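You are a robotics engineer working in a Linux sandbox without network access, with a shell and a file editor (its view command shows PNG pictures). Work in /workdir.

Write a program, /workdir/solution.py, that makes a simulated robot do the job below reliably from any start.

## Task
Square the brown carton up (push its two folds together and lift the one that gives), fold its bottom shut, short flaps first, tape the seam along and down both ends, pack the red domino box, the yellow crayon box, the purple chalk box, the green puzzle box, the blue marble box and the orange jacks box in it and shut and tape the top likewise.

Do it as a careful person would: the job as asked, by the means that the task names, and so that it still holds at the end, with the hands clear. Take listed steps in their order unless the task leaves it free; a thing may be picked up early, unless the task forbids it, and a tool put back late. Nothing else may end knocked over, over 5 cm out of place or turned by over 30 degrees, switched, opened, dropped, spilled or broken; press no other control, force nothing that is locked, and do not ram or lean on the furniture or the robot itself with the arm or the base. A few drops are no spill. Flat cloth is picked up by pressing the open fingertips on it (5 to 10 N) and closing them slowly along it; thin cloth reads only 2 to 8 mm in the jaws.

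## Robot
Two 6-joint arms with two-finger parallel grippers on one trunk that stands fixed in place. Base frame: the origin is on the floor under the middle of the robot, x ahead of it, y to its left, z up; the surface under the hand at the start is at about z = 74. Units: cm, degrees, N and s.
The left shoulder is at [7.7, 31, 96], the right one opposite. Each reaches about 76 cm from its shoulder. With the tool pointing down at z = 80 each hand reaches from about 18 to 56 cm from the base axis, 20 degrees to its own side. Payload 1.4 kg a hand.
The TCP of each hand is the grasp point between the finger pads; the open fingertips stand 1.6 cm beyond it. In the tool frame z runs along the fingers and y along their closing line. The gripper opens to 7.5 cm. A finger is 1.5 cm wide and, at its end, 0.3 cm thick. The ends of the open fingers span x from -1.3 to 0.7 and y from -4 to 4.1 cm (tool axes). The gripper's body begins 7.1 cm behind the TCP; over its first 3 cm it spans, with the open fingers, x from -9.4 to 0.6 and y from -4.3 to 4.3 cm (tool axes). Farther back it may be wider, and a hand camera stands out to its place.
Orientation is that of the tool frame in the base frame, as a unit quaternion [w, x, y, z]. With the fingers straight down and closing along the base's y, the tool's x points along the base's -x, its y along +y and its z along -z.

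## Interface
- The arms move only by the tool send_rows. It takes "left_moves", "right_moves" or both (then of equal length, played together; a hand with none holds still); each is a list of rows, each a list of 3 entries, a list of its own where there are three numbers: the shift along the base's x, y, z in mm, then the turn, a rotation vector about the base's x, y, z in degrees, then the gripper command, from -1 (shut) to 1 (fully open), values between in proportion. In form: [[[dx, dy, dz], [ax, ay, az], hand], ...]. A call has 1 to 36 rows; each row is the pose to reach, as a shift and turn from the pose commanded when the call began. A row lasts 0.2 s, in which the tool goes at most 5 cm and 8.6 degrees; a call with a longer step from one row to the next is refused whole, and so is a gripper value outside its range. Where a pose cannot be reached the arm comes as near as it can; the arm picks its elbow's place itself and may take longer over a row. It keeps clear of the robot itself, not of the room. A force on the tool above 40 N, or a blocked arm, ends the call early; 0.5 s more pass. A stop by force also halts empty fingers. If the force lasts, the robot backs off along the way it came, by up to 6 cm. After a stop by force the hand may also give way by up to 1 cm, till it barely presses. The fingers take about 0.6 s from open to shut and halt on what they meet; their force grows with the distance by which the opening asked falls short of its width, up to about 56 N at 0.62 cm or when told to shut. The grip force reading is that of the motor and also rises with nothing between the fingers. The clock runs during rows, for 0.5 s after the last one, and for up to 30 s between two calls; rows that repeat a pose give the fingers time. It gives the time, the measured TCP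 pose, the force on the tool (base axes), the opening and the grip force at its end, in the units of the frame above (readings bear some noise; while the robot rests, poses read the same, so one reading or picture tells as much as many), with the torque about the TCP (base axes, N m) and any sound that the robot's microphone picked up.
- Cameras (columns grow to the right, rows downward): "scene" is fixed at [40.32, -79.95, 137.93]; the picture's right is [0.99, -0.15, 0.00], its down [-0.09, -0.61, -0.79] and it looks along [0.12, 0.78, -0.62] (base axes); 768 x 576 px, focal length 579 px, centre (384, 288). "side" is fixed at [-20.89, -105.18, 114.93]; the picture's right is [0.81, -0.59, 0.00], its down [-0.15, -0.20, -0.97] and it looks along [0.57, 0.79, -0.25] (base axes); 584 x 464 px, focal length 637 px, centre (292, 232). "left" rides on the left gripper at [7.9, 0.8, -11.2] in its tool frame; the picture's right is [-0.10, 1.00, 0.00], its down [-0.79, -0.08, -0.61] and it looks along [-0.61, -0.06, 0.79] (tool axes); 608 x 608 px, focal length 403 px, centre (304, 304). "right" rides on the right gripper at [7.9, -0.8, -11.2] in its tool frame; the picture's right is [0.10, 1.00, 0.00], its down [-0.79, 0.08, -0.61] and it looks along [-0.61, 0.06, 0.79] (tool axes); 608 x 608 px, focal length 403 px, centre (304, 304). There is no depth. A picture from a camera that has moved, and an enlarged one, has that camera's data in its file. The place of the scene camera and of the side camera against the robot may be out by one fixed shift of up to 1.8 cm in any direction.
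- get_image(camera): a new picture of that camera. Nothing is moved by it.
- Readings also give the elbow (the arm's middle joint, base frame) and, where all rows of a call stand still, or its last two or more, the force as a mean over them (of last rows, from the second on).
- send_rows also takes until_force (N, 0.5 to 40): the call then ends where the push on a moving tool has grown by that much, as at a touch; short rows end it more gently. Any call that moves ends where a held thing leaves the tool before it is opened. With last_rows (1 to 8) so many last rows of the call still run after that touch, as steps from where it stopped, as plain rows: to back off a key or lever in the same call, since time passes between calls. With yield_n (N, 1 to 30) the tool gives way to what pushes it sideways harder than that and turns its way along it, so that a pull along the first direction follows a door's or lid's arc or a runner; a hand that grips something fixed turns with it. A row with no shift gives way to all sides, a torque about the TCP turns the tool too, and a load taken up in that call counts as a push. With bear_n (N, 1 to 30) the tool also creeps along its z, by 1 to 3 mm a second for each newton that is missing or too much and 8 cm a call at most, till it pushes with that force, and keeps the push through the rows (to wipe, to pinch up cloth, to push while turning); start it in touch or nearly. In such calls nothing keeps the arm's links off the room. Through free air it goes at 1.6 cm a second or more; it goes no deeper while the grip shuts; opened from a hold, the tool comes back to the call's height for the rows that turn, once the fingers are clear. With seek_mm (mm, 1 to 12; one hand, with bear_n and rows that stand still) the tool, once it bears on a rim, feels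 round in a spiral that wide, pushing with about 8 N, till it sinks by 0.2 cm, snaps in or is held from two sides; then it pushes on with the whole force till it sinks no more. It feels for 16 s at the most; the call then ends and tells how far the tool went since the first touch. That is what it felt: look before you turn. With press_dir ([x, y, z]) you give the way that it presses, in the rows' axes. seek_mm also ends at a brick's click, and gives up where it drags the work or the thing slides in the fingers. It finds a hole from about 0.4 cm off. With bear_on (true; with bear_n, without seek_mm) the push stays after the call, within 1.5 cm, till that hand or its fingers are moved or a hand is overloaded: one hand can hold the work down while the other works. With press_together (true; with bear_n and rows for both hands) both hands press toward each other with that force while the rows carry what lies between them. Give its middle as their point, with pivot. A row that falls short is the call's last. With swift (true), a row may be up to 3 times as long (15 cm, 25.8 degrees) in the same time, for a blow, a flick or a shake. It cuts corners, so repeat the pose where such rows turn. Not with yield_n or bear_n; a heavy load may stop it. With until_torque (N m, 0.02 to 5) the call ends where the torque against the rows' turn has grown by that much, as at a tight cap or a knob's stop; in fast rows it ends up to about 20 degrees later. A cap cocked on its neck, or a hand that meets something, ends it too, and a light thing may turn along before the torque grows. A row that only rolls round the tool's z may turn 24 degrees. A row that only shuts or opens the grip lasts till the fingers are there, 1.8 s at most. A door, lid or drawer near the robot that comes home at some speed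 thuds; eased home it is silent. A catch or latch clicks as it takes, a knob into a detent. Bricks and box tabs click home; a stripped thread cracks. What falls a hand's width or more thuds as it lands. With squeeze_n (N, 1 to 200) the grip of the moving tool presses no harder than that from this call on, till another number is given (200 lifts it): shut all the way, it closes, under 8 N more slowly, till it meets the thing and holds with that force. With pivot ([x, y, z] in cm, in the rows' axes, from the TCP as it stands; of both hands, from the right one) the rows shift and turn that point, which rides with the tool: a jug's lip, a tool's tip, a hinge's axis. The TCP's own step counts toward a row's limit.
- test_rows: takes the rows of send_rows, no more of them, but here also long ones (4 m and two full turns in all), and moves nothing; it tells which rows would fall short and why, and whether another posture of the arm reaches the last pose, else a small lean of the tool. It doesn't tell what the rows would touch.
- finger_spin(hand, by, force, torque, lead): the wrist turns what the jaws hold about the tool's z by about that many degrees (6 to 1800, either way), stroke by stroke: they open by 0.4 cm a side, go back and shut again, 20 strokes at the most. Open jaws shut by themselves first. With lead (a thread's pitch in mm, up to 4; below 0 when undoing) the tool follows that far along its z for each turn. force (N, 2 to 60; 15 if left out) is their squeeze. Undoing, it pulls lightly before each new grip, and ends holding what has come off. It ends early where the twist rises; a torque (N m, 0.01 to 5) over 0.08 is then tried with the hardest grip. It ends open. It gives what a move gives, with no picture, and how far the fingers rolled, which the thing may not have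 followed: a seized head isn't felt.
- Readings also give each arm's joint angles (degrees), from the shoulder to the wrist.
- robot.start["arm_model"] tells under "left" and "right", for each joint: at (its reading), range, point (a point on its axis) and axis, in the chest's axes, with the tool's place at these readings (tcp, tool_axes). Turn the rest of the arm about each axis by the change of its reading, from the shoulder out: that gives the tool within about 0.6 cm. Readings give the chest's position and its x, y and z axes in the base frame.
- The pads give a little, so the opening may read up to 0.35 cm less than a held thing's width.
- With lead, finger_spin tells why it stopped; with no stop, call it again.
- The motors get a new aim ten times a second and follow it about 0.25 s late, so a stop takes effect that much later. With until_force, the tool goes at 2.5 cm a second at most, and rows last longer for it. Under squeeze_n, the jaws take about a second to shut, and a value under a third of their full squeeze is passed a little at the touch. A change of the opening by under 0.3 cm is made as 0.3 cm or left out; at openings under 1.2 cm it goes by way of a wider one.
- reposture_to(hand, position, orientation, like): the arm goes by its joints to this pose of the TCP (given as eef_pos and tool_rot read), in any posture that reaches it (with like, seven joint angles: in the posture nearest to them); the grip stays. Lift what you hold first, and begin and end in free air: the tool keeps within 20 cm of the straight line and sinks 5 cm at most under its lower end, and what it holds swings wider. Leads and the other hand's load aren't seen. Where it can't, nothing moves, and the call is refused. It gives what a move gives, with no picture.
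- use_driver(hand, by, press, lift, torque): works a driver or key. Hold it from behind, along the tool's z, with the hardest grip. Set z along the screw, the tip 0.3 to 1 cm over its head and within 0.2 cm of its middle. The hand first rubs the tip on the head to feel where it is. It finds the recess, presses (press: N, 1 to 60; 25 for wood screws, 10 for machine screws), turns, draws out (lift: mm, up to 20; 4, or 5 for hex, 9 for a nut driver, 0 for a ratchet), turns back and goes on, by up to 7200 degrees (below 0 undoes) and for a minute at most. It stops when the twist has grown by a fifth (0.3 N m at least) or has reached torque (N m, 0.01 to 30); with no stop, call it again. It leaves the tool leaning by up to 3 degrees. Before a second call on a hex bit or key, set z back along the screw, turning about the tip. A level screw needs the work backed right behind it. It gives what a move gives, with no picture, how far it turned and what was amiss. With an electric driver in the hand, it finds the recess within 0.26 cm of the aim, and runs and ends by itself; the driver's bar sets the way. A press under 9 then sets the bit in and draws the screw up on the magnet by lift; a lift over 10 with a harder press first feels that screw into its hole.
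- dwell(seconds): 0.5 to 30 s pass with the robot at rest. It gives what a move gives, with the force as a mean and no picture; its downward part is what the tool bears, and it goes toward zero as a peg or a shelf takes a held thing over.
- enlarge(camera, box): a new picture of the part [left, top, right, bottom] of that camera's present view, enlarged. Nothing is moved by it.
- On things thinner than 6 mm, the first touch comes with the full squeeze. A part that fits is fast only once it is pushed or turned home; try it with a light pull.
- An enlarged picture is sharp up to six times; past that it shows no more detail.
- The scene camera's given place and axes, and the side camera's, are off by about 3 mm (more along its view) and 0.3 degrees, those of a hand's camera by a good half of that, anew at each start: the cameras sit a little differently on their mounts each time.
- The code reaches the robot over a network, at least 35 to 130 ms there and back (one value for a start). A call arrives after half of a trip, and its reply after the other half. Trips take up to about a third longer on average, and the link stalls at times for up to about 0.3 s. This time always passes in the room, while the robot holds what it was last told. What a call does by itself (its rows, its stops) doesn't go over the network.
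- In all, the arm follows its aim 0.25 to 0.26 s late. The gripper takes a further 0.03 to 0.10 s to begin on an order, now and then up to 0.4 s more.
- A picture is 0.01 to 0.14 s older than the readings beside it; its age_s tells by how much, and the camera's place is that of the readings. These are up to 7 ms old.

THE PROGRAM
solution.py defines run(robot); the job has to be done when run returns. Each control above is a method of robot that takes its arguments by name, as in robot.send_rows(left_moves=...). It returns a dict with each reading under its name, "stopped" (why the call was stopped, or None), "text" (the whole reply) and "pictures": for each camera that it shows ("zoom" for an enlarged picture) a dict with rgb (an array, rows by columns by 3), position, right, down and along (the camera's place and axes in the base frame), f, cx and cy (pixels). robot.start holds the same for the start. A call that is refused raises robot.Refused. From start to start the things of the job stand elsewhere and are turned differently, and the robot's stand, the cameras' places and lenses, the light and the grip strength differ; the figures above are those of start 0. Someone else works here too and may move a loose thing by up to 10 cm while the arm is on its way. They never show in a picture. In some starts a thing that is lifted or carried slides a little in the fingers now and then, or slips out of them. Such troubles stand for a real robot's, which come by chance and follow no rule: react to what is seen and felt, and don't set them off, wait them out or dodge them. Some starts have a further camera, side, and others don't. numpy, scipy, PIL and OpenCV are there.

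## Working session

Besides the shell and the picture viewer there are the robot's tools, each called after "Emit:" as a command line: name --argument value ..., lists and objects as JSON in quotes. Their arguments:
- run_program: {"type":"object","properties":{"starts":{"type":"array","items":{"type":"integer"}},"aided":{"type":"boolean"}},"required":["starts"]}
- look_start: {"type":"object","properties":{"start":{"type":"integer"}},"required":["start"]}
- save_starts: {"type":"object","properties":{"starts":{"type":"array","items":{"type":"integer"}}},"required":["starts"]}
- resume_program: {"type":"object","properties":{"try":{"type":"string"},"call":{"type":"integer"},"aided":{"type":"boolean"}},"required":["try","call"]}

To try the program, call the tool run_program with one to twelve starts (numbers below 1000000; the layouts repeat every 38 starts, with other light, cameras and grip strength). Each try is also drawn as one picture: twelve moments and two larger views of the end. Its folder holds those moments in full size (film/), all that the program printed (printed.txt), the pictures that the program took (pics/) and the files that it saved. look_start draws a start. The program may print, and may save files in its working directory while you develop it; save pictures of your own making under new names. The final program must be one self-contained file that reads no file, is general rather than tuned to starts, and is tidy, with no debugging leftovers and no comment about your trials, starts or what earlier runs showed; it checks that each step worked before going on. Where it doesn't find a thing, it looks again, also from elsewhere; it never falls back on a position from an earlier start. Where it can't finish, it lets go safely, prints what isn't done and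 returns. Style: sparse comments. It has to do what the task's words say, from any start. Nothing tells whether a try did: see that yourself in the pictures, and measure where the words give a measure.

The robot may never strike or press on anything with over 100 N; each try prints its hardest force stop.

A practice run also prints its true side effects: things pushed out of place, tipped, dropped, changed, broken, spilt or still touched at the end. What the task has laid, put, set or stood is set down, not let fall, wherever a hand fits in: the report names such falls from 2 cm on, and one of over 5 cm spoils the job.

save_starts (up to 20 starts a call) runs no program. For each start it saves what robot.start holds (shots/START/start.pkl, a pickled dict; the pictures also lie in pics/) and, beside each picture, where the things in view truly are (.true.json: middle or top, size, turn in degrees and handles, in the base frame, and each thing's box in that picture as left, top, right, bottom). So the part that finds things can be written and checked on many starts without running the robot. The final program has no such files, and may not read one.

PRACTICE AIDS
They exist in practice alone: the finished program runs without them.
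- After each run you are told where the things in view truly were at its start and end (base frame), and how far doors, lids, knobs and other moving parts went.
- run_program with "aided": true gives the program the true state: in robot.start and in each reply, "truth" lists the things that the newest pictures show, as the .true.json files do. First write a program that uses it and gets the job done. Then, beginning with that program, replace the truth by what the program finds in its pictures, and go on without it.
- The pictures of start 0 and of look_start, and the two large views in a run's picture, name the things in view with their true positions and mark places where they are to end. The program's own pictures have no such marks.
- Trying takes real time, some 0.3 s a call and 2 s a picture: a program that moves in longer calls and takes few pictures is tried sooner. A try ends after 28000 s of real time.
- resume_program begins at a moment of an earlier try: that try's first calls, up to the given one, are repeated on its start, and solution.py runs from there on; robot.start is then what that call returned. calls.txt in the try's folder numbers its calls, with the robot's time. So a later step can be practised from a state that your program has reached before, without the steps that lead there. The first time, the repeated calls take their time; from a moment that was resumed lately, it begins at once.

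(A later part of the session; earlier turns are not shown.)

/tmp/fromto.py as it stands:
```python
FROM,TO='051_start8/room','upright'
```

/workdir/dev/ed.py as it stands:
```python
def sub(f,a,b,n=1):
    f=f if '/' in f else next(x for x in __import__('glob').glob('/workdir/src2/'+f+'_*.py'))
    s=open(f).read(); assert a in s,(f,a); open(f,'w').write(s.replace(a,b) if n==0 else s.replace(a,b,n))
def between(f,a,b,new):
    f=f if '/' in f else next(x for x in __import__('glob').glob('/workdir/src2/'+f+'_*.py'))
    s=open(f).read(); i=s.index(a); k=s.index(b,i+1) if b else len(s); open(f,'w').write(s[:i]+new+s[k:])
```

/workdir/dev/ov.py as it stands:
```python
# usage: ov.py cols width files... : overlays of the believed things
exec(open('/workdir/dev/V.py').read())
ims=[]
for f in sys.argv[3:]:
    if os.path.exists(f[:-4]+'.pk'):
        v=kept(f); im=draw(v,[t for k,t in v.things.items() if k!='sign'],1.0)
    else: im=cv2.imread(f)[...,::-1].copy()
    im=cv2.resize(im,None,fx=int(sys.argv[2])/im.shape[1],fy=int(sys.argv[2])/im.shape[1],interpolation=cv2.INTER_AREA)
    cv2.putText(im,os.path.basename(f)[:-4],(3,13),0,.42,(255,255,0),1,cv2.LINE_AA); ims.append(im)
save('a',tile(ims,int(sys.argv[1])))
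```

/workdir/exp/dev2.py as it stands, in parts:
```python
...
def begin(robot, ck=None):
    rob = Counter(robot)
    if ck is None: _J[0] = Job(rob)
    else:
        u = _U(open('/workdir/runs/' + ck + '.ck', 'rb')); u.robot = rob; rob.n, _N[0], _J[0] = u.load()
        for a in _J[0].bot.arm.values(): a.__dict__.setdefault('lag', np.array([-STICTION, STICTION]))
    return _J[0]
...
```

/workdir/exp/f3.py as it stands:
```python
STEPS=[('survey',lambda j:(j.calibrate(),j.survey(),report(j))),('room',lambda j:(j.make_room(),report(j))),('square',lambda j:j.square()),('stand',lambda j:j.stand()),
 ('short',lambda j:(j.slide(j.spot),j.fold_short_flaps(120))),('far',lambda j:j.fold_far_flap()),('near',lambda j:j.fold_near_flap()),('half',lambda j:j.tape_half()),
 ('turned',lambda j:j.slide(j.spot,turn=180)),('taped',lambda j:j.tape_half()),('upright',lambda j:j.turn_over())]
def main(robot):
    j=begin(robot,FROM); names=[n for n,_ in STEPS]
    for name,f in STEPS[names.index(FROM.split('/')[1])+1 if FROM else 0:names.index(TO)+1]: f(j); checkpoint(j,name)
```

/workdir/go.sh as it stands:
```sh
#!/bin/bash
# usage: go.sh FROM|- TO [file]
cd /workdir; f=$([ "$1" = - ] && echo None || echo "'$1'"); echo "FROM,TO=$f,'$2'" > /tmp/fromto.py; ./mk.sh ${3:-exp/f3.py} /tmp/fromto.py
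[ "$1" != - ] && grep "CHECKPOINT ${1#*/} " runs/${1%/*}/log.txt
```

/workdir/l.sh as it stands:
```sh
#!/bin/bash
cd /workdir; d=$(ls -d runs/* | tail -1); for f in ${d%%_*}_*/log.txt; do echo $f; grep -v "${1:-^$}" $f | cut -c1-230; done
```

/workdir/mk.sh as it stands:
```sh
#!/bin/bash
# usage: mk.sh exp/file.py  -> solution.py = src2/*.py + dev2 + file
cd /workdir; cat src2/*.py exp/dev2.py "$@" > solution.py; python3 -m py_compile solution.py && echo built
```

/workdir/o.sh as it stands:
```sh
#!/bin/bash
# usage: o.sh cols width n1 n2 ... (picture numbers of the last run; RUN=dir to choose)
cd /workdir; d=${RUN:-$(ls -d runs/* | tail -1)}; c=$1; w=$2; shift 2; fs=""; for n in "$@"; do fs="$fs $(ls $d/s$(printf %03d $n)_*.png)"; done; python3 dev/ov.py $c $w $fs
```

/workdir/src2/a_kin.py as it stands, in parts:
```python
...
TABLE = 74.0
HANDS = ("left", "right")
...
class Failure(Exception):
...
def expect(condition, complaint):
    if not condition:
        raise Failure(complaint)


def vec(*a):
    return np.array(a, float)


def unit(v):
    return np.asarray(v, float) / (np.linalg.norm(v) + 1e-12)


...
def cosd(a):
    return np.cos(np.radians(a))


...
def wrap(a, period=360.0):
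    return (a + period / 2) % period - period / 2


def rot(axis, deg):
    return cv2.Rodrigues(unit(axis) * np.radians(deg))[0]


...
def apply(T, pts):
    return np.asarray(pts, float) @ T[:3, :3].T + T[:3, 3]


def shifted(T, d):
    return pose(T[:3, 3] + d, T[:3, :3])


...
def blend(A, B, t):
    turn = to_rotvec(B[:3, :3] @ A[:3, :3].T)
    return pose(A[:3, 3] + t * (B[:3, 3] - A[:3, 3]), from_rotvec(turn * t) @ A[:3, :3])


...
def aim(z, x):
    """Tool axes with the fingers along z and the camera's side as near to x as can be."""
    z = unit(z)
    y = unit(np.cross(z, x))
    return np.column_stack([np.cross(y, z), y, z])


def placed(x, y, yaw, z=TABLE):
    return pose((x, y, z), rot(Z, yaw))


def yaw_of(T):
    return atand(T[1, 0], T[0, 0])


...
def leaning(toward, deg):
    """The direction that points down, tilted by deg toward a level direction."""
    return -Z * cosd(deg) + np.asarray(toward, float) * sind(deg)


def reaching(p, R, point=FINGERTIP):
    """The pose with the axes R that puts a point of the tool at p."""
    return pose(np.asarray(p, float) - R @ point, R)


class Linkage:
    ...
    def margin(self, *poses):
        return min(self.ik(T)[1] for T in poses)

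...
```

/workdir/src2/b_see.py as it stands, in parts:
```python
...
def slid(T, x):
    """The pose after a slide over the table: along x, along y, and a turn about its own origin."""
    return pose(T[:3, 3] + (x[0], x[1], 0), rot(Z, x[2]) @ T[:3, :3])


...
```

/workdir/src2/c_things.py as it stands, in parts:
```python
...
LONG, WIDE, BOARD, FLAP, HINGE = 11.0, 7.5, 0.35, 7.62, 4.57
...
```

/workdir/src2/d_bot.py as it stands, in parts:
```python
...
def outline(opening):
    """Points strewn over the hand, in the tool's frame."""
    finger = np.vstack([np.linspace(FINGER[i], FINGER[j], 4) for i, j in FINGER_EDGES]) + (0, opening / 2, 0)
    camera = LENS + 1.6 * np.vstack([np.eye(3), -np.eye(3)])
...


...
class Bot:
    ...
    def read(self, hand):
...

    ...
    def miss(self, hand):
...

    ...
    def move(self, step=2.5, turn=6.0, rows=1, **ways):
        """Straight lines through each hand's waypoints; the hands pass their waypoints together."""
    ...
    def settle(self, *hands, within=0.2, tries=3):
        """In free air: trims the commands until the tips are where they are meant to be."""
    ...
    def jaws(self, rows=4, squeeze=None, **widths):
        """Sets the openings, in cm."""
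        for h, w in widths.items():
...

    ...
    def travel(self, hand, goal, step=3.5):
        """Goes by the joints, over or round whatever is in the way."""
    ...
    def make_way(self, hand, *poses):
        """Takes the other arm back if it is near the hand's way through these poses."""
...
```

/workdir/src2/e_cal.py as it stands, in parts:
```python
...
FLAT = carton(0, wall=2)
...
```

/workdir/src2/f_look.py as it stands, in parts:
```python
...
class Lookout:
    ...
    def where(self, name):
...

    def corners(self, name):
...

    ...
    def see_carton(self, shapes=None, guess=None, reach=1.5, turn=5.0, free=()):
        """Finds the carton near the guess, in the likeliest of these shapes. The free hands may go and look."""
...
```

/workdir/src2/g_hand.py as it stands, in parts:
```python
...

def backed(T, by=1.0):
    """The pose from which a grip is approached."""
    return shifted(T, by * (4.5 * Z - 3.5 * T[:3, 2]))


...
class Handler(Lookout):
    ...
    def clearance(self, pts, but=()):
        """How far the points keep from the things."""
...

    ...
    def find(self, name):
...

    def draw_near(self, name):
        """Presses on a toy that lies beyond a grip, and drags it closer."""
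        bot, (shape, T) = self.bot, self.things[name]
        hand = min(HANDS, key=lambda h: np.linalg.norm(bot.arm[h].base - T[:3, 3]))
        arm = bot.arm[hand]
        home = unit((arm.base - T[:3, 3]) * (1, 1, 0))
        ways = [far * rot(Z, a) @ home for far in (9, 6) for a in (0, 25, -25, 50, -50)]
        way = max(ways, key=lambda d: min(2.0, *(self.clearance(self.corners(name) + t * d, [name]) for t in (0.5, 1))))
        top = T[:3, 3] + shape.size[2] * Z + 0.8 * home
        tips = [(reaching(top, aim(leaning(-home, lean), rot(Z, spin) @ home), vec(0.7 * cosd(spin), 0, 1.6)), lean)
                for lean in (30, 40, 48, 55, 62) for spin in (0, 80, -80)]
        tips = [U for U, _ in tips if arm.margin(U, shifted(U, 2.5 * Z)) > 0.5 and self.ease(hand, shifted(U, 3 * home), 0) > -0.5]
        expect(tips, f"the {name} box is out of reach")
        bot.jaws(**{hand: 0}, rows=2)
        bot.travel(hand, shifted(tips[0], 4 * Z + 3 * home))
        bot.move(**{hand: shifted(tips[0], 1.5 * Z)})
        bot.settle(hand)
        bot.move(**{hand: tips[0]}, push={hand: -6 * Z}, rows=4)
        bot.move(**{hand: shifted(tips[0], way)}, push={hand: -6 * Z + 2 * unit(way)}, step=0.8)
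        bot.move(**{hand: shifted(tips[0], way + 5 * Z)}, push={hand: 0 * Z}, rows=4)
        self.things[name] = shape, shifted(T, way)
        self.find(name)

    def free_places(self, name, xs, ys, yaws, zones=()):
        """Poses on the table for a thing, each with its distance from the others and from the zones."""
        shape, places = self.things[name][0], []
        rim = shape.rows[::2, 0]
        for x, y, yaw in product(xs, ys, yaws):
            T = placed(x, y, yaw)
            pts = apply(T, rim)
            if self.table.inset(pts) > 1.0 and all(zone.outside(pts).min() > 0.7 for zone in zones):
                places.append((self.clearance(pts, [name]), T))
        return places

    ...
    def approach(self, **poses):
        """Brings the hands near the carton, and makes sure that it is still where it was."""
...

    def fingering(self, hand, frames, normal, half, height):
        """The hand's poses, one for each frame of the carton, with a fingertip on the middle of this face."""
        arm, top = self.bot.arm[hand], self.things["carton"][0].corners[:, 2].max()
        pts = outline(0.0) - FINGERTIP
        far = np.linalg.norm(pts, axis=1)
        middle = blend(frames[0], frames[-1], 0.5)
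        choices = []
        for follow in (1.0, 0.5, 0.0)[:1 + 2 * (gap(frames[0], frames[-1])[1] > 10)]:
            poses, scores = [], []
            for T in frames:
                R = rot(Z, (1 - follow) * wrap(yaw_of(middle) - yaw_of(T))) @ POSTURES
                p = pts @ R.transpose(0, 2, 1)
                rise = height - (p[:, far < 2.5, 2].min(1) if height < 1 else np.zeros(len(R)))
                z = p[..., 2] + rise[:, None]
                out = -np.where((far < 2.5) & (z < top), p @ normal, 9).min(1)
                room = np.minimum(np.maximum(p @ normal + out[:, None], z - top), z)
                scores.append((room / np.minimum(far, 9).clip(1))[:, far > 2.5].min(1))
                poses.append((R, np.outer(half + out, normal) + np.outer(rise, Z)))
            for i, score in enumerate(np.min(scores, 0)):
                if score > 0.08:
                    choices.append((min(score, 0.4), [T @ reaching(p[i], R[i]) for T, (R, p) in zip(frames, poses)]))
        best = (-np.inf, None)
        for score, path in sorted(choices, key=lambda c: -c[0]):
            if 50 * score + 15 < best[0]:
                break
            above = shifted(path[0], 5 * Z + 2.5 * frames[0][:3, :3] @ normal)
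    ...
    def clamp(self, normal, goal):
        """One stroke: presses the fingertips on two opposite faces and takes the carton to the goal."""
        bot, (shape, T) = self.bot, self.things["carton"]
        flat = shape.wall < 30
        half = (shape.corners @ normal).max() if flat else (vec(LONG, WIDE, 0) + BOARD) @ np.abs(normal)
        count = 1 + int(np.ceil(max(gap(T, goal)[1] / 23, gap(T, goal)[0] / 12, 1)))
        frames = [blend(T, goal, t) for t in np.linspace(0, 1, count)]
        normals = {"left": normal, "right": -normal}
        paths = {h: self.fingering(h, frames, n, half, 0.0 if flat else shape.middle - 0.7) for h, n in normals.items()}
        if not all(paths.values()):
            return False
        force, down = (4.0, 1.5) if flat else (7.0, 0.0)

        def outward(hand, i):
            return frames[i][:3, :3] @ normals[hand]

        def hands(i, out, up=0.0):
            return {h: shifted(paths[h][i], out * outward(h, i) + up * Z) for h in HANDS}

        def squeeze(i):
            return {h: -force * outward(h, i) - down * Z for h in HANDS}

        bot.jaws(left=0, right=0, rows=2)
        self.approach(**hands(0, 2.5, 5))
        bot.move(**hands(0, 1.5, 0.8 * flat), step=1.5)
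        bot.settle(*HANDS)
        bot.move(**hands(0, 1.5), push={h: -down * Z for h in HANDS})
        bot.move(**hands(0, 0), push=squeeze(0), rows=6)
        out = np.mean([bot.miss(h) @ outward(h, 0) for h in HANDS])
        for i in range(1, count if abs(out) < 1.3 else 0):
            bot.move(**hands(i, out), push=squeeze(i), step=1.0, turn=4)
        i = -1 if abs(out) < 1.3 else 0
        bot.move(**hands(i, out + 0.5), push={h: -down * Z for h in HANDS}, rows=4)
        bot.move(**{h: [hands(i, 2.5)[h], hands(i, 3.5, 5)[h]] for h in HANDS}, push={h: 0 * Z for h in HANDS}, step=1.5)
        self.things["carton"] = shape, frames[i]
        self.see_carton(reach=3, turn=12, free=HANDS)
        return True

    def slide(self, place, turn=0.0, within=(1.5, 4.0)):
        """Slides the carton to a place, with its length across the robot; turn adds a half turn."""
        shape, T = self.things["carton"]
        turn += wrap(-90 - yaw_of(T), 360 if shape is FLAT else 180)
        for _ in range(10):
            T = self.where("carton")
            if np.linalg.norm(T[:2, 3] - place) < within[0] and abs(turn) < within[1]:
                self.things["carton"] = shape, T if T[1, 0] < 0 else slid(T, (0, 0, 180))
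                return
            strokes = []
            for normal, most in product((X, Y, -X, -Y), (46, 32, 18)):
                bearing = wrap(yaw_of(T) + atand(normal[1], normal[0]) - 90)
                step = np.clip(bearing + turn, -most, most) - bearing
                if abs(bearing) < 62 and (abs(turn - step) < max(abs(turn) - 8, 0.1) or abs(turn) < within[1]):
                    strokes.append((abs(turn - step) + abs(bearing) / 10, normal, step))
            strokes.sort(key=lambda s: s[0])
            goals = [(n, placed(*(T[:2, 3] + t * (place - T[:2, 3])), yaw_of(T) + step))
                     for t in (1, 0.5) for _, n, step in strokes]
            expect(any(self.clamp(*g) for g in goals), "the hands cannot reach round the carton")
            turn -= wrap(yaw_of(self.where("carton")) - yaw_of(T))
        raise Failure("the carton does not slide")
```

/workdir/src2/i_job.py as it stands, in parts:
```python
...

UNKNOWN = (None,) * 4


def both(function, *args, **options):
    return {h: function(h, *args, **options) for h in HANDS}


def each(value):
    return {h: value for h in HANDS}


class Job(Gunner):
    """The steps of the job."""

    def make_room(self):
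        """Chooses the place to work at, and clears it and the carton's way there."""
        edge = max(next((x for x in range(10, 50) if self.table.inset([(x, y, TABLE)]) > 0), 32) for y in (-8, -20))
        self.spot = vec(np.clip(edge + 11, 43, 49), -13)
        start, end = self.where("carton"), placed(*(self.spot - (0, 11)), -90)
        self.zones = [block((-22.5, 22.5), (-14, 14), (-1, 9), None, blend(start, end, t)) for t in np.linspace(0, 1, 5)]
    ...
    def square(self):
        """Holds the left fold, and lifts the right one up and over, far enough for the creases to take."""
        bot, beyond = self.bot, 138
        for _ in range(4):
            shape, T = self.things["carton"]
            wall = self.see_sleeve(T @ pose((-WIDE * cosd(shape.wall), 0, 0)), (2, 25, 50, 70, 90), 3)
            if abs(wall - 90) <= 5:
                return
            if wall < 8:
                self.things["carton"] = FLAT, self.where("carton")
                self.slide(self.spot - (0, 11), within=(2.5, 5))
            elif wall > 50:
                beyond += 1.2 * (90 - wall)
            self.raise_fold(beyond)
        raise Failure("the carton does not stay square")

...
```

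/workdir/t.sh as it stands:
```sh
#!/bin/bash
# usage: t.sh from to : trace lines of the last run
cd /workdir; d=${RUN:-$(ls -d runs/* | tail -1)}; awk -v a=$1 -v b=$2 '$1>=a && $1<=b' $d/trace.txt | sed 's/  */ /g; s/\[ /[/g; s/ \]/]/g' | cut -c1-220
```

```bash
cd /workdir; ./t.sh 136 180
```

```text
137 clamp:1366>jaws:735 l [53.7 14.1 82.6] e[-0.3 0.4 0.5] r1 w0.08 r [34.2 8.5 81.8] e[0.1 -0.2 -0.3] r0 w0.04
138 make_way:827>travel:789 r [22.5 -20. 100.7] e[-0.1 0.2 0.3] r1 w0.04
140 approach:1302>travel:789 l [43.5 -5. 79.] e[-0.1 -0.3 -0.4] r1 w0.08
141 approach:1302>travel:789 r [41.8 -49. 79.2] e[-0.4 -0.2 -0.2] r1 w0.04
143 slide:1400>clamp:1368 l [43.7 -5.7 75.3] e[0.2 0.1 0.1] r1 w0.08 r [42.1 -47.8 75.2] e[-0.1 -0. 0.1] r0 w0.04
144 slide:1400>clamp:1370 l [43.4 -5.4 74.1] e[-0.2 0.3 -0.3] r1 w0.08 p[-0. -0. -2.] r [41.9 -47.8 74.4] e[-0.3 0. 0.1] r1 w0.04 p[-0. -0. -2.]
145 slide:1400>clamp:1371 l [43.1 -8.4 74.9] e[-0.5 -1.2 0.5] r2 w0.08 p[-0. -4. -2.] r [42.1 -46.5 74.5] e[-0.2 -0.2 0.1] r1 w0.04 p[0. 4. -2.]
146 slide:1400>clamp:1374 l [43.6 -6.6 75.1] e[0.6 -1.7 0.7] r4 w0.08 p[0. -4. -2.] r [42.6 -43.3 74.5] e[-0.4 -0.3 0.1] r1 w0.04 p[-0. 4. -2.]
147 slide:1400>clamp:1376 l [43.7 -5.6 75.] e[0.7 -1.2 0.6] r3 w0.06 p[-0. -0. -2.] r [42.6 -43.7 74.5] e[-0.4 -0.2 0.1] r1 w0.04 p[-0. -0. -2.]
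148 slide:1400>clamp:1377 l [42.8 -0.9 79.1] e[-0.2 -0. -0.3] r1 w0.08 r [43.2 -46.5 78.9] e[0.2 0.5 -0.4] r1 w0.04
149 stand_back:816>travel:789 l [31.1 16.1 100.2] e[-0.1 0.2 -0.1] r1 w0.08
150 stand_back:816>travel:789 r [33.9 -30.1 100.4] e[-0.3 -0.2 -0.] r0 w0.04
152 clamp:1366>jaws:735 l [31.1 16.1 100.2] e[-0.1 0.2 -0.1] r1 w0.08 r [33.9 -30. 100.4] e[-0.3 -0.2 0.] r1 w0.04
153 approach:1302>travel:789 l [43.4 0.7 79.5] e[0. -0.2 0.1] r1 w0.08
154 approach:1302>travel:789 r [42.9 -43.1 79.3] e[-0.1 0.1 -0.1] r0 w0.04
156 slide:1400>clamp:1368 l [43.3 0.2 75.1] e[-0. 0.3 -0.1] r0 w0.08 r [42.8 -42.1 75.1] e[-0.3 0.1 -0.1] r1 w0.04
157 clamp:1369>settle:728 l [43.5 -0.1 75.3] e[0.1 -0. 0.1] r1 w0.08 r [43.1 -42.2 75.1] e[0. -0. -0.] r0 w0.04
158 slide:1400>clamp:1370 l [43.1 0.1 74.1] e[-0.2 0.2 -0.3] r1 w0.08 p[-0. -0. -2.] r [43. -42.2 74.4] e[-0.1 0. 0.1] r1 w0.04 p[-0. -0. -2.]
159 slide:1400>clamp:1371 l [42.7 -2.8 74.7] e[-0.6 -1.2 0.3] r2 w0.08 p[-0. -4. -2.] r [42.9 -41.1 74.4] e[-0.2 -0.4 0.] r1 w0.04 p[0. 4. -2.]
160 slide:1400>clamp:1374 l [42.5 -6.6 75.1] e[-0.5 -1.8 0.7] r4 w0.08 p[0. -4. -2.] r [43. -41.4 74.3] e[-0. 1.7 -0.] r3 w0.04 p[-0. 4. -2.]
161 slide:1400>clamp:1376 l [42.8 -6.1 75.] e[-0.2 -1.9 0.7] r4 w0.06 p[-0. -0. -2.] r [43. -41.7 74.4] e[-0. 1.9 0.] r4 w0.04 p[-0. -0. -2.]
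162 slide:1400>clamp:1377 l [42.6 -1.3 78.9] e[-0.4 -0.5 -0.4] r2 w0.08 r [43.4 -46.4 79.] e[0.4 0.5 -0.4] r2 w0.04
163 stand_back:816>travel:789 l [30.8 16. 100.2] e[-0.4 0.1 -0.1] r1 w0.08
164 stand_back:816>travel:789 r [34.2 -29.8 100.6] e[-0.1 0.1 0.2] r0 w0.04
166 clamp:1366>jaws:735 l [30.8 16. 100.3] e[-0.4 0.2 0.] r1 w0.08 r [34.2 -29.7 100.6] e[-0.1 0.1 0.2] r1 w0.04
167 approach:1302>travel:789 l [43.5 2.7 79.3] e[-0.1 -0. -0.1] r0 w0.08
168 approach:1302>travel:789 r [42.9 -41.1 79.1] e[-0.1 0.2 -0.2] r0 w0.04
170 slide:1400>clamp:1368 l [43.4 1.7 75.2] e[-0.2 -0. 0.] r0 w0.08 r [43. -40.3 75.] e[0. 0.1 -0.1] r0 w0.04
171 slide:1400>clamp:1370 l [43.1 2. 74.] e[-0.5 0.3 -0.3] r1 w0.08 p[-0. -0. -2.] r [42.8 -40.3 74.4] e[-0.2 0. 0.1] r1 w0.04 p[-0. -0. -2.]
172 slide:1400>clamp:1371 l [43.2 -0.8 74.7] e[-0.4 -1. 0.3] r2 w0.08 p[-0. -4. -2.] r [42.9 -39.3 74.4] e[-0.2 -0.4 0.] r1 w0.04 p[0. 4. -2.]
173 slide:1400>clamp:1374 l [42.4 -6.5 75.1] e[-0.6 -1.9 0.7] r4 w0.08 p[0. -4. -2.] r [42.9 -39.9 74.3] e[-0.1 3.2 -0.1] r6 w0.04 p[-0. 4. -2.]
174 slide:1400>clamp:1376 l [42.8 -5.8 75.1] e[-0.2 -1.6 0.7] r4 w0.06 p[-0. -0. -2.] r [43. -40.3 74.3] e[-0. 3.4 -0.] r7 w0.04 p[-0. -0. -2.]
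175 slide:1400>clamp:1377 l [42.7 -1. 79.1] e[-0.3 -0.1 -0.3] r2 w0.08 r [42.8 -46.4 78.9] e[-0.2 0.6 -0.5] r2 w0.04
176 stand_back:816>travel:789 l [30.8 16.1 100.4] e[-0.3 0.3 0.1] r1 w0.08
177 stand_back:816>travel:789 r [34.1 -29.9 100.4] e[-0.2 -0. -0.1] r0 w0.04
179 glance:986>travel:789 l [33.2 -10.2 93.8] e[-0.7 0.3 -0.] r0 w0.08
```

```bash
cd /workdir; cat > exp/x1.py <<'E'
def main(robot):
    j=begin(robot,FROM); b=j.bot
    def hands(T,z):
        return {h:reaching(apply(T,(-b.arm[h].side*9,0,z)),aim(leaning(b.arm[h].side*-Y+X*.5,25),-X-b.arm[h].side*Y*.5)) for h in HANDS}
    b.jaws(left=0,right=0,rows=2)
    for f,d in ((3,(4,0,0)),(6,(0,-3,-20)),(6,(-4,3,20))):
        T=j.where('carton'); j.approach(**hands(T,5)); b.move(**hands(T,1.8)); b.move(**hands(T,.8),push=each(-f*Z),rows=4); U=slid(T,d)
        b.move(**hands(U,.8),step=.7,turn=3); b.move(**hands(U,4),push=each(0*Z),rows=5); j.things['carton']=FLAT,U; j.see_carton(reach=5,turn=25)
E
./go.sh 051_start8/room x exp/x1.py
```

```text
built
CHECKPOINT room call 135 t 205.4 real 82
```

Emit:
resume_program --try "051_start8" --call 135 --aided true

```text
start 8: the program ran to its end; ended at 251 s after 26 calls; force stops 0; side effects: none; picture: runs/053_start8/film.png
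truly, at the start (base frame, cm): brown carton middle [43.2, -19.4, 74.2], turned -92.0 degrees; red domino box middle [41.5, 15.8, 75.7], turned -13.0 degrees; brown carton inside top [39.2, -19.3, 81.8], turned -92.0 degrees; yellow crayon box middle [42.1, 4.5, 75.1], turned 111.0 degrees; purple chalk box middle [69.0, 16.5, 75.3], turned -173.0 degrees; green puzzle box middle [57.2, 28.9, 75.8], turned 40.0 degrees; blue marble box middle [37.2, 27.4, 75.8], turned -57.0 degrees; orange jacks box middle [59.5, 2.6, 75.5], turned -144.0 degrees; brown carton left bottom flap middle [35.3, -15.7, 74.8], turned to 0.0 degrees (shut 90.0, open 0.0); brown carton front bottom flap middle [34.8, -19.1, 74.2], turned to 0.0 degrees (shut 90.0, open 0.0); brown carton left wall middle [43.3, -15.9, 74.8], turned to 2.0 degrees (shut 90.0, open 0.0); brown carton back bottom flap middle [34.3, -34.1, 75.1], turned to 0.0 degrees (shut 90.0, open 0.0); brown carton back wall middle [42.7, -34.4, 75.1], turned to 178.0 degrees (shut 90.0, open 0.0); brown carton left top flap middle [51.3, -16.2, 74.8], turned to 0.0 degrees (shut 90.0, open 0.0); brown carton front top flap middle [51.6, -19.7, 74.2], turned to 0.0 degrees (shut 90.0, open 0.0); brown carton right bottom flap middle [34.6, -37.7, 74.4], turned to -0.0 degrees (shut 90.0, open 0.0)
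truly, at the end (base frame, cm): red domino box middle [41.5, 15.8, 75.7], turned -13.0 degrees; brown carton inside top [39.2, -18.5, 81.8], turned -87.0 degrees; yellow crayon box middle [54.9, 13.2, 75.1], turned -89.0 degrees; purple chalk box middle [69.0, 16.5, 75.3], turned -173.0 degrees; green puzzle box middle [57.2, 28.9, 75.8], turned 40.0 degrees; blue marble box middle [37.2, 27.4, 75.8], turned -57.0 degrees; orange jacks box middle [35.6, 8.1, 75.5], turned 160.0 degrees; brown carton left wall middle [43.0, -14.9, 74.8], turned to 2.0 degrees (shut 90.0, open 0.0); brown carton back wall middle [43.8, -33.3, 75.1], turned to 178.0 degrees (shut 90.0, open 0.0); brown carton right wall middle [43.9, -36.9, 74.4], turned to 2.0 degrees (shut 90.0, open 0.0); brown carton left bottom flap middle [35.0, -15.2, 74.8], turned to 0.0 degrees (shut 90.0, open 0.0); brown carton right bottom flap middle [35.9, -37.2, 74.4], turned to 0.0 degrees (shut 90.0, open 0.0); brown carton back bottom flap middle [35.4, -33.7, 75.1], turned to 0.0 degrees (shut 90.0, open 0.0); brown carton front bottom flap middle [34.7, -18.7, 74.2], turned to 0.0 degrees (shut 90.0, open 0.0); brown carton left top flap middle [50.9, -14.5, 74.8], turned to 0.0 degrees (shut 90.0, open 0.0); brown carton right top flap middle [51.9, -36.5, 74.4], turned to 0.0 degrees (shut 90.0, open 0.0)
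truly, parts that move: brown carton left bottom flap turns from 90 (shut) to 0 (open) degrees: 0 at the start, 0 to 0 on the way, 0 at the end; brown carton front bottom flap turns from 90 (shut) to 0 (open) degrees: 0 at the start, 0 to 0 on the way, 0 at the end; brown carton left wall turns from 90 (shut) to 0 (open) degrees: 2 at the start, 2 to 2 on the way, 2 at the end; brown carton back bottom flap turns from 90 (shut) to 0 (open) degrees: 0 at the start, 0 to 0 on the way, 0 at the end; brown carton back wall turns from 90 (shut) to 0 (open) degrees: 178 at the start, 178 to 178 on the way, 178 at the end; brown carton left top flap turns from 90 (shut) to 0 (open) degrees: 0 at the start, 0 to 0 on the way, 0 at the end; brown carton front top flap turns from 90 (shut) to 0 (open) degrees: 0 at the start, 0 to 0 on the way, 0 at the end; brown carton right bottom flap turns from 90 (shut) to 0 (open) degrees: -0 at the start, -0 to -0 on the way, 0 at the end
```

```bash
cd /workdir; ./l.sh; ./t.sh 136 180 | grep "p\["
```

```text
runs/053_start8/log.txt
  see main:1957>approach:1304 (42.9,-26.8,-92)->(42.9,-26.8,-92) r0 w2 n87 sh0.87 sc1.10 v1 | [43.2, -19.4, 74.2] yaw -92.0 tilt 0 wall 2.0 
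  see run:1947>main:1958 (46.9,-26.8,-92)->(46.0,-26.6,-92) r0 w2 n113 sh0.90 sc1.11 v1 | [46.3, -19.2, 74.2] yaw -92.0 tilt 0 wall 2.0 
  see main:1957>approach:1304 (46.0,-26.6,-92)->(46.0,-26.6,-92) r0 w2 n97 sh0.91 sc1.12 v1 | [46.3, -19.2, 74.2] yaw -92.0 tilt 0 wall 2.0 
  see run:1947>main:1958 (46.0,-29.6,-112)->(46.4,-28.8,-107) r0 w2 n76 sh0.76 sc0.89 v1 | [48.6, -21.7, 74.2] yaw -107.0 tilt 0 wall 2.0 
  see main:1957>approach:1304 (46.4,-28.8,-107)->(46.4,-28.8,-107) r0 w2 n76 sh0.84 sc1.06 v1 | [48.6, -21.7, 74.2] yaw -107.0 tilt 0 wall 2.0 
  see run:1947>main:1958 (42.4,-25.8,-87)->(43.4,-25.8,-87) r0 w2 n128 sh0.91 sc1.07 v1 | [43.1, -18.4, 74.2] yaw -87.0 tilt 0 wall 2.0 
142 run:1947>main:1957 l [42.6 -18.1 75.1] e[-0.6 -0.2 0.3] r1 w0.06 p[-0. -0. -3.] r [42.6 -35.9 75.4] e[-0.1 -0.1 0.6] r1 w0.02 p[-0. -0. -3.]
143 run:1947>main:1958 l [46. -17.8 74.9] e[-1.2 0. 0.1] r3 w0.06 p[-0. -0. -3.] r [45.6 -35.6 75.5] e[-1. 0.2 0.7] r3 w0.04 p[-0. -0. -3.]
150 run:1947>main:1957 l [46.5 -17.5 74.7] e[0.1 0.1 -0.1] r1 w0.06 p[-0. -0. -6.] r [45.2 -35.6 75.3] e[-0.4 0. 0.5] r1 w0.02 p[-0. -0. -6.]
151 run:1947>main:1958 l [49. -19.9 74.7] e[-0.4 1.3 -0.1] r4 w0.06 p[-0. -0. -6.] r [43.6 -37.3 75.4] e[1. 0.6 0.6] r3 w0.0 p[-0. -0. -6.]
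158 run:1947>main:1957 l [49. -19.6 74.8] e[0. 0.6 -0.] r1 w0.06 p[-0. -0. -6.] r [43.7 -37.2 75.3] e[-0. 0.2 0.5] r1 w0.02 p[-0. -0. -6.]
159 run:1947>main:1958 l [43.5 -17.1 75.] e[1.7 -0.3 0.2] r4 w0.04 p[-0. -0. -6.] r [44.4 -35.6 75.4] e[1.5 -0.8 0.6] r4 w0.02 p[-0. -0. -6.]
```

```bash
cd /workdir; python3 - <<'E'
exec(open('dev/ed.py').read())
between('g','    def draw_near','    def free_places','''    def poking(self, hand, points, but):
        """The hand's poses, all turned alike, with a shut fingertip on each of the points; or None."""
        arm = self.bot.arm[hand]
        away = unit((np.mean(points, 0) - arm.base) * (1, 1, 0))
        for least, lean, spin in product((5, 0.5), (20, 32, 42, 50, 56, 62), (0, 80, -80)):
            R = aim(leaning(away, lean), rot(Z, spin) @ -away)
            poses = [reaching(p, R, vec(0.7 * cosd(spin), 0, 1.6)) for p in points]
            body = np.vstack([apply(T, outline(0.0)[outline(0.0)[:, 2] < -3]) for T in poses])
            if arm.margin(*poses, shifted(poses[0], 2.5 * Z)) > least:
                if body[:, 2].min() > TABLE + 2 and self.clearance(body, but) > 0.8:
                    return poses
        return None

    def drag(self, paths, force):
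        """Presses the fingertips down on something, and draws it along by their friction."""
        bot = self.bot
        bot.move(**{h: shifted(path[0], 1.3 * Z) for h, path in paths.items()})
        bot.settle(*paths, tries=1)
        bot.move(**{h: path[0] for h, path in paths.items()}, push={h: -force * Z for h in paths}, rows=4)
        bot.move(**{h: path[1:] + path[-1:] for h, path in paths.items()}, step=0.9)
        lags = {h: -bot.miss(h) * (1, 1, 0) for h in paths}
        bot.move(**{h: shifted(path[-1], lags[h]) for h, path in paths.items()}, rows=3)
        bot.move(**{h: path[-1] for h, path in paths.items()}, rows=2)
        bot.move(**{h: shifted(path[-1], 4.5 * Z) for h, path in paths.items()}, push={h: 0 * Z for h in paths}, rows=5)

    def draw_near(self, name):
        """Drags a toy closer that lies beyond a grip."""
        bot, (shape, T) = self.bot, self.things[name]
        hand = min(HANDS, key=lambda h: np.linalg.norm(bot.arm[h].base - T[:3, 3]))
        home = unit((bot.arm[hand].base - T[:3, 3]) * (1, 1, 0))
        ways = [far * rot(Z, a) @ home for far in (9, 6) for a in (0, 25, -25, 50, -50)]
        way = max(ways, key=lambda d: min(2.0, *(self.clearance(self.corners(name) + t * d, [name]) for t in (0.5, 1))))
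        top = T[:3, 3] + shape.size[2] * Z + 0.8 * home
        path = self.poking(hand, [top, top + way], [name])
        expect(path, f"the {name} box is out of reach")
        bot.jaws(**{hand: 0}, rows=2)
        bot.make_way(hand, path[0])
        bot.travel(hand, shifted(path[0], 4 * Z + 3 * home))
        self.drag({hand: path}, 4)
        self.things[name] = shape, shifted(T, way)
        self.find(name)

''')
sub('g','''    def fingering(self''','''    def lay_out(self, place):
        """Drags the flat carton to a place, with its length across the robot."""
        for _ in range(8):
            T = self.where("carton")
            turn = wrap(-90 - yaw_of(T))
            if np.linalg.norm(T[:2, 3] - place) < 2 and abs(turn) < 5:
                return
            frames = [blend(T, placed(*place, yaw_of(T) + np.clip(turn, -65, 65)), t) for t in np.linspace(0, 1, 7)]
            for bearing in (125, 100, 145):
                way = frames[3][:3, :3].T @ rot(Z, bearing) @ X
                paths = {h: self.poking(h, [apply(F, r * way + 0.9 * Z) for F in frames], ["carton"])
                         for h, r in (("left", 10), ("right", -8.5))}
                if all(paths.values()):
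                    break
            expect(all(paths.values()), "the hands cannot reach the carton")
            self.bot.jaws(left=0, right=0, rows=2)
            self.approach(**{h: shifted(path[0], 4.5 * Z) for h, path in paths.items()})
            self.drag(paths, 3.5)
            self.things["carton"] = FLAT, frames[-1]
            self.see_carton(reach=3, turn=12, free=HANDS)
        raise Failure("the carton does not slide")

    def fingering(self''')
sub('g','''                rise = height - (p[:, far < 2.5, 2].min(1) if height < 1 else np.zeros(len(R)))
                z = p[..., 2] + rise[:, None]
''','''                z = p[..., 2] + height
''')
sub('g','np.outer(half + out, normal) + np.outer(rise, Z)','np.outer(half + out, normal) + height * Z')
between('g','''        flat = shape.wall < 30''','''        count = 1 +''','''        half = (vec(LONG, WIDE, 0) + BOARD) @ np.abs(normal)
''')
sub('g','0.0 if flat else shape.middle - 0.7','shape.middle - 0.7')
sub('g','''        force, down = (4.0, 1.5) if flat else (7.0, 0.0)
''','')
sub('g','-force * outward(h, i) - down * Z','-6 * outward(h, i)')
sub('g','hands(0, 1.5, 0.8 * flat)','hands(0, 1.5)')
sub('g','''        bot.move(**hands(0, 1.5), push={h: -down * Z for h in HANDS})
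''','')
sub('g','''push={h: -down * Z for h in HANDS}, rows=4)
        bot.move(**{h: [hands(i, 2.5)[h], hands(i, 3.5, 5)[h]] for h in HANDS}, push={h: 0 * Z for h in HANDS}, step=1.5)''','''push=each(0 * Z), rows=4)
        bot.move(**{h: [hands(i, 2.5)[h], hands(i, 3.5, 5)[h]] for h in HANDS}, step=1.5)''')
sub('g','360 if shape is FLAT else 180','180')
sub('g','''def backed(''','''def both(function, *args, **options):
    return {h: function(h, *args, **options) for h in HANDS}


def each(value):
    return {h: value for h in HANDS}


def backed(''')
between('i','UNKNOWN =','class Job','')
sub('i','self.slide(self.spot - (0, 11), within=(2.5, 5))','self.lay_out(self.spot - (0, 11))')
E
./go.sh - upright; python3 dev/dry.py 8 -f; ./go.sh 051_start8/room upright
```

```text
built
8: 10s calls 306 rows 2017 pics 41 
built
CHECKPOINT room call 135 t 205.4 real 82
```

Emit:
resume_program --try "051_start8" --call 135 --aided true

```text
start 8: the program ran to its end; ended at 340 s after 79 calls; force stops 0; side effects: none; picture: runs/054_start8/film.png
truly, at the start (base frame, cm): brown carton middle [43.2, -19.4, 74.2], turned -92.0 degrees; red domino box middle [41.5, 15.8, 75.7], turned -13.0 degrees; brown carton inside top [39.2, -19.3, 81.8], turned -92.0 degrees; yellow crayon box middle [42.1, 4.5, 75.1], turned 111.0 degrees; purple chalk box middle [69.0, 16.5, 75.3], turned -173.0 degrees; green puzzle box middle [57.2, 28.9, 75.8], turned 40.0 degrees; blue marble box middle [37.2, 27.4, 75.8], turned -57.0 degrees; orange jacks box middle [59.5, 2.6, 75.5], turned -144.0 degrees; brown carton left bottom flap middle [35.3, -15.7, 74.8], turned to 0.0 degrees (shut 90.0, open 0.0); brown carton front bottom flap middle [34.8, -19.1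, 74.2], turned to 0.0 degrees (shut 90.0, open 0.0); brown carton left wall middle [43.3, -15.9, 74.8], turned to 2.0 degrees (shut 90.0, open 0.0); brown carton back bottom flap middle [34.3, -34.1, 75.1], turned to 0.0 degrees (shut 90.0, open 0.0); brown carton back wall middle [42.7, -34.4, 75.1], turned to 178.0 degrees (shut 90.0, open 0.0); brown carton left top flap middle [51.3, -16.2, 74.8], turned to 0.0 degrees (shut 90.0, open 0.0); brown carton front top flap middle [51.6, -19.7, 74.2], turned to 0.0 degrees (shut 90.0, open 0.0); brown carton right bottom flap middle [34.6, -37.7, 74.4], turned to -0.0 degrees (shut 90.0, open 0.0)
truly, at the end (base frame, cm): brown carton middle [42.6, -9.2, 74.2], turned -91.0 degrees; red domino box middle [41.5, 15.8, 75.7], turned -13.0 degrees; brown carton inside top [38.6, -9.1, 81.8], turned -91.0 degrees; yellow crayon box middle [54.9, 13.2, 75.1], turned -89.0 degrees; purple chalk box middle [69.0, 16.5, 75.3], turned -173.0 degrees; green puzzle box middle [57.2, 28.9, 75.8], turned 40.0 degrees; blue marble box middle [37.2, 27.4, 75.8], turned -57.0 degrees; orange jacks box middle [35.6, 8.1, 75.5], turned 160.0 degrees; brown carton back bottom flap middle [34.1, -12.3, 89.2], turned to 0.0 degrees (shut 90.0, open 0.0); brown carton back wall middle [42.5, -12.5, 89.2], turned to 102.7 degrees (shut 90.0, open 0.0); brown carton left bottom flap middle [34.7, 0.5, 81.7], turned to 0.3 degrees (shut 90.0, open 0.0); brown carton right bottom flap middle [34.3, -21.9, 81.6], turned to -0.0 degrees (shut 90.0, open 0.0); brown carton left wall middle [42.7, 0.3, 81.7], turned to 77.3 degrees (shut 90.0, open 0.0); brown carton back top flap middle [50.9, -12.6, 89.2], turned to 0.1 degrees (shut 90.0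, open 0.0); brown carton right wall middle [42.3, -22.0, 81.6], turned to 77.3 degrees (shut 90.0, open 0.0); brown carton left top flap middle [50.7, 0.2, 81.7], turned to -0.0 degrees (shut 90.0, open 0.0)
truly, parts that move: brown carton left bottom flap turns from 90 (shut) to 0 (open) degrees: 0 at the start, 0 to 0.4 on the way, 0.3 at the end; brown carton front bottom flap turns from 90 (shut) to 0 (open) degrees: 0 at the start, 0 to 0.6 on the way, 0.6 at the end; brown carton left wall turns from 90 (shut) to 0 (open) degrees: 2 at the start, 2 to 135 on the way, 77.3 at the end; brown carton back bottom flap turns from 90 (shut) to 0 (open) degrees: 0 at the start, 0 to 0 on the way, 0 at the end; brown carton back wall turns from 90 (shut) to 0 (open) degrees: 178 at the start, 52.2 to 178 on the way, 102.7 at the end; brown carton left top flap turns from 90 (shut) to 0 (open) degrees: 0 at the start, 0 to 0 on the way, -0 at the end; brown carton front top flap turns from 90 (shut) to 0 (open) degrees: 0 at the start, 0 to 0.7 on the way, 0.7 at the end; brown carton right bottom flap turns from 90 (shut) to 0 (open) degrees: -0 at the start, -0 to -0 on the way, -0 at the end
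```

```bash
cd /workdir; ./l.sh
```

```text
runs/054_start8/log.txt
  see lay_out:1352>approach:1331 (42.9,-26.8,-92)->(42.9,-26.8,-92) r0 w2 n130 sh0.93 sc1.07 v1 | [43.2, -19.4, 74.2] yaw -92.0 tilt 0 wall 2.0 
  see square:1633>lay_out:1355 (43.0,-24.0,-90)->(42.9,-24.1,-90) r0 w2 n226 sh0.96 sc0.91 v1 | [43.0, -16.7, 74.2] yaw -90.0 tilt 0 wall 2.0 
  see raise_fold:1655>approach:1331 (42.9,-24.1,-90)->(42.9,-24.1,-90) r0 w2 n121 sh0.98 sc1.06 v1 | [43.0, -16.7, 74.2] yaw -90.0 tilt 0 wall 2.0 
CHECKPOINT square call 185 t 296.1 real 74
  see tumble:1702>approach:1331 (43.2,-13.6,-90)->(43.2,-13.5,-90) r0 w91 n272 sh0.64 sc0.33 v3 | [43.3, -13.9, 74.2] yaw -90.0 tilt 0 wall 91.3 
  !! FAIL tumble:1717>see_carton:1042 the carton is not to be seen as it should be
ABORT Failure('the carton is not to be seen as it should be') [('main', 1990), ('<lambda>', 1985), ('stand', 1722), ('tumble', 1717), ('_seen', 1959), ('see_carton', 1042), ('expect', 40)]
  TRUE abort [42.6, -9.2, 74.2] yaw -91.0 tilt 0 wall 77.3 
```

```bash
cd /workdir; ./t.sh 152 210; ls runs/054_start8/*.png | tail -12 | xargs -n1 basename | tr '\n' ' '; ./o.sh 3 420 $(ls runs/054_start8/s*.png | tail -9 | sed 's/.*\/s0*\([0-9]*\)_.*/\1/')
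```

```text
152 raise_fold:1654>jaws:735 l [31. 16. 100.5] e[-0.1 0.2 0.2] r1 w0.08 r [34.2 -29.8 101.] e[-0. 0.1 0.6] r0 w0.04
153 approach:1329>travel:789 l [42.8 -4.2 79.8] e[-0.1 -0. -0.2] r1 w0.08
154 approach:1329>travel:789 r [42.7 -45.1 79.9] e[-0.1 0. -0.1] r1 w0.04
156 square:1636>raise_fold:1656 l [43. -4.4 75.6] e[0.1 -0.2 0.4] r1 w0.08 r [42.8 -45.2 75.5] e[-0. -0.1 0.3] r1 w0.04
157 raise_fold:1657>settle:728 l [42.7 -4.2 75.2] e[-0.2 -0.1 0.] r0 w0.08 r [42.6 -45. 74.8] e[-0.2 0.2 -0.4] r1 w0.04
158 raise_fold:1657>settle:728 l [42.6 -4. 75.1] e[-0.3 0.2 -0.1] r1 w0.08 r [42.6 -45.2 75.] e[-0.2 -0. -0.2] r1 w0.04
159 raise_fold:1657>settle:728 l [43. -4.2 75.3] e[0. -0. 0.1] r0 w0.08 r [42.8 -45.2 75.1] e[-0. -0.1 -0.1] r1 w0.04
160 square:1636>raise_fold:1659 l [42.8 -4.1 73.8] e[-0.1 0.1 -0.2] r1 w0.06 p[-0. -0. -3.] r [43. -45.3 74.3] e[0.2 -0.1 0.3] r1 w0.04 p[-0. -0. -3.]
161 square:1636>raise_fold:1661 l [42.8 -4.1 73.8] e[-0.1 0.1 -0.2] r1 w0.06 p[-0. -0. -3.] r [43. -45.3 74.4] e[0.2 -0.1 -0.2] r1 w0.04
162 raise_fold:1662>settle:728 l [42.8 -4.1 73.8] e[-0.1 0.1 -0.2] r1 w0.06 p[-0. -0. -3.] r [42.5 -45.3 74.5] e[-0.3 -0.1 -0.1] r1 w0.04
163 raise_fold:1662>settle:728 l [42.8 -4.1 73.8] e[-0.1 0.1 -0.2] r1 w0.06 p[-0. -0. -3.] r [42.7 -44.9 74.4] e[-0.1 0.2 -0.2] r1 w0.04
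164 raise_fold:1662>settle:728 l [42.8 -4.1 73.8] e[-0.1 0.1 -0.2] r1 w0.06 p[-0. -0. -3.] r [43. -45.2 74.6] e[0.2 -0.1 0.1] r1 w0.04
165 square:1636>raise_fold:1663 l [42.8 -4.7 73.8] e[-0.1 0.9 0.] r2 w0.06 p[-0. -4. -3.] r [42.9 -42.5 74.6] e[0.1 0.1 0.] r1 w0.02 p[0. 4. -0.]
166 square:1636>raise_fold:1665 l [42.9 -4.9 73.9] e[-0. 0.7 0.1] r2 w0.02 p[-0. -9. -3.] r [42.8 -42.4 74.5] e[-0. 0.2 -0.] r1 w0.0 p[0. 9. -0.]
167 square:1636>raise_fold:1668 l [43. -4.9 74.] e[0.1 0. 0.2] r1 w0.02 p[-0. -9. -3.] r [42.6 -42.3 76.9] e[-0.2 0.1 -0.2] r1 w0.0 p[0. 9. -0.]
168 square:1636>raise_fold:1669 l [43.2 -5.6 74.3] e[0.3 -0.6 0.5] r2 w0.0 p[-0. -27. -3.] r [42.7 -41.5 77.5] e[-0.1 0.9 0.4] r1 w0.0 p[0. 27. -0.]
169 square:1636>raise_fold:1676 l [43.4 -5.5 74.3] e[0.4 -0.6 0.5] r2 w0.0 p[-0. -22. -3.] r [42.9 -41.3 79.1] e[0. 1.1 0.7] r1 w0.0 p[0. 22. -0.]
170 square:1636>raise_fold:1676 l [43.4 -5.3 74.2] e[0.4 -0.4 0.4] r2 w0.0 p[-0. -14. -3.] r [42.9 -40.8 81.] e[0.1 0.8 0.5] r1 w0.0 p[0. 14. -0.]
171 square:1636>raise_fold:1676 l [43.4 -5.1 74.] e[0.4 -0.2 0.2] r2 w0.02 p[-0. -8. -3.] r [43. -38.8 84.1] e[0.2 0.4 0.5] r1 w0.0 p[0. 8. -0.]
172 square:1636>raise_fold:1676 l [43.4 -5. 74.] e[0.4 -0.1 0.1] r1 w0.02 p[-0. -4. -3.] r [43. -36.3 86.4] e[0.2 -0.2 0.5] r1 w0.0 p[0. 4. -0.]
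173 square:1636>raise_fold:1676 l [43.4 -4.9 73.9] e[0.4 -0. 0.1] r1 w0.02 p[-0. -2. -3.] r [43. -33.1 88.] e[0.1 -0.6 0.6] r1 w0.02 p[0. 2. -0.]
174 square:1636>raise_fold:1676 l [43.4 -4.9 73.9] e[0.4 -0. 0.1] r1 w0.02 p[-0. -2. -3.] r [43. -29.5 88.8] e[0.1 -0.3 0.9] r1 w0.02 p[0. 2. -0.]
175 square:1636>raise_fold:1678 l [43.4 -4.9 73.9] e[0.4 -0. 0.1] r0 w0.04 p[-0. -2. -3.] r [43.1 -27.1 89.1] e[0.2 0.1 1.] r2 w0.0 p[0. 2. -2.]
176 square:1636>raise_fold:1679 l [43.4 -4.9 73.9] e[0.5 -0. 0.1] r1 w0.04 p[-0. -2. -3.] r [43.1 -27.1 89.] e[0.2 -0. 1.] r1 w0.0 p[0. 1. -9.]
177 square:1636>raise_fold:1680 l [43.4 10.5 83.6] e[0.4 0.2 -0.4] r1 w0.08 r [43.1 -27.1 89.] e[0.2 -0. 0.9] r1 w0.0 p[0. 1. -9.]
178 square:1636>raise_fold:1682 r [42.9 -22.7 85.8] e[0.1 1. -1.4] r3 w0.04 p[0. 1. -8.]
179 square:1636>raise_fold:1682 r [43.4 -19.7 83.8] e[0.6 1. -1.9] r3 w0.04 p[0. 1. -6.]
180 square:1636>raise_fold:1682 r [43.4 -17.6 82.5] e[0.5 -0.3 -0.3] r1 w0.02 p[0. 1. -6.]
182 square:1636>raise_fold:1684 r [43.2 -27. 87.4] e[0.3 0.2 -0.5] r1 w0.04 p[-0. -0. -2.]
183 square:1636>raise_fold:1685 r [43.1 -36.2 92.6] e[0.2 -0.1 -0.1] r1 w0.04
184 stand_back:816>travel:789 r [24.5 -24.8 100.8] e[-0.1 0.1 0.4] r1 w0.04
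186 tumble:1701>jaws:735 l [43.2 10.7 83.9] e[0.2 0.3 -0.1] r0 w0.08 r [24.4 -24.8 100.8] e[-0.1 0.1 0.4] r1 w0.04
187 approach:1329>travel:789 l [40.5 1.6 85.6] e[0.1 -0.2 -0.1] r0 w0.08
188 approach:1329>travel:789 r [40.3 -29.2 85.7] e[0.1 -0.2 -0.] r0 w0.04
194 stand:1722>tumble:1703 l [40.5 -0.4 81.3] e[0.1 0.2 -0.5] r1 w0.08 r [40.3 -26.5 81.8] e[0.1 -0. 0.1] r0 w0.04
195 tumble:1704>settle:728 l [40.3 -0.5 81.4] e[-0.1 0.1 -0.3] r1 w0.08 r [40. -26.4 81.3] e[-0.1 0.1 -0.4] r0 w0.04
196 tumble:1704>settle:728 l [40.5 -0.7 81.6] e[0.1 -0.1 -0.2] r0 w0.08 r [40.1 -26.4 81.3] e[-0.1 0.1 -0.4] r0 w0.04
197 tumble:1704>settle:728 l [40.2 -0.6 81.6] e[-0.2 0. -0.1] r1 w0.08 r [39.9 -26.3 81.6] e[-0.3 0.2 -0.1] r1 w0.04
198 stand:1722>tumble:1705 l [40.5 -2. 81.9] e[0.1 0.1 0.2] r1 w0.04 p[-0. -4. 0.] r [39.8 -24.9 81.8] e[-0.4 0.1 0.1] r2 w0.02 p[0. 4. -0.]
199 stand:1722>tumble:1709 l [40.5 -2.1 81.9] e[0.1 0.1 0.2] r1 w0.06 p[-0. -4. 0.] r [39.9 -24.8 81.8] e[-0.3 0.2 0.1] r2 w0.02 p[0. 4. -0.]
200 stand:1722>tumble:1710 l [40.3 -3. 93.8] e[-0.1 -0.8 0.3] r2 w0.08 p[-0. -4. 0.] r [39.8 -23.8 94.] e[-0.3 1.2 0.5] r4 w0.04 p[0. 4. -0.]
201 stand:1722>tumble:1711 l [42.8 -2.9 94.6] e[-0.8 -1.3 1.1] r3 w0.08 p[-0. -4. -0.] r [43.4 -23. 94.3] e[-0.3 1.4 0.8] r3 w0.04 p[0. 4. 0.]
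202 stand:1722>tumble:1713 l [43.2 -3.1 90.7] e[-0.4 -1.5 1.4] r4 w0.08 p[-0. -4. -0.] r [43.3 -23. 90.2] e[-0.4 1.4 1.] r3 w0.04 p[0. 4. 0.]
203 stand:1722>tumble:1714 l [43.3 0.1 89.7] e[-0.4 -0.3 0.4] r2 w0.08 r [43.3 -26.4 89.4] e[-0.3 0. 0.1] r0 w0.04
204 stand:1722>tumble:1715 l [43.5 4.3 92.6] e[-0.2 -0.1 0.4] r0 w0.08 r [43.3 -30.4 91.9] e[-0.3 0. -0.4] r1 w0.04
205 stand_back:816>travel:789 r [22.7 -39.6 100.7] e[0.1 -0. 0.3] r1 w0.04
207 glance:986>travel:789 l [32.3 -0.3 105.4] e[-0.2 0.2 0.] r1 w0.08
210 glance:986>travel:789 r [28.1 -20. 105.1] e[-0.1 -0.2 -0.4] r1 w0.04
s030_see_carton_scene.png s031_see_carton_scene.png s032_see_carton_scene.png s033_see_sleeve_scene.png s034_see_carton_scene.png s035_see_carton_left.png s036_see_carton_right.png s037_see_carton_scene.png s038_see_carton_left.png s039_see_carton_right.png s040_see_carton_scene.png s041_abort_snap.png 
```

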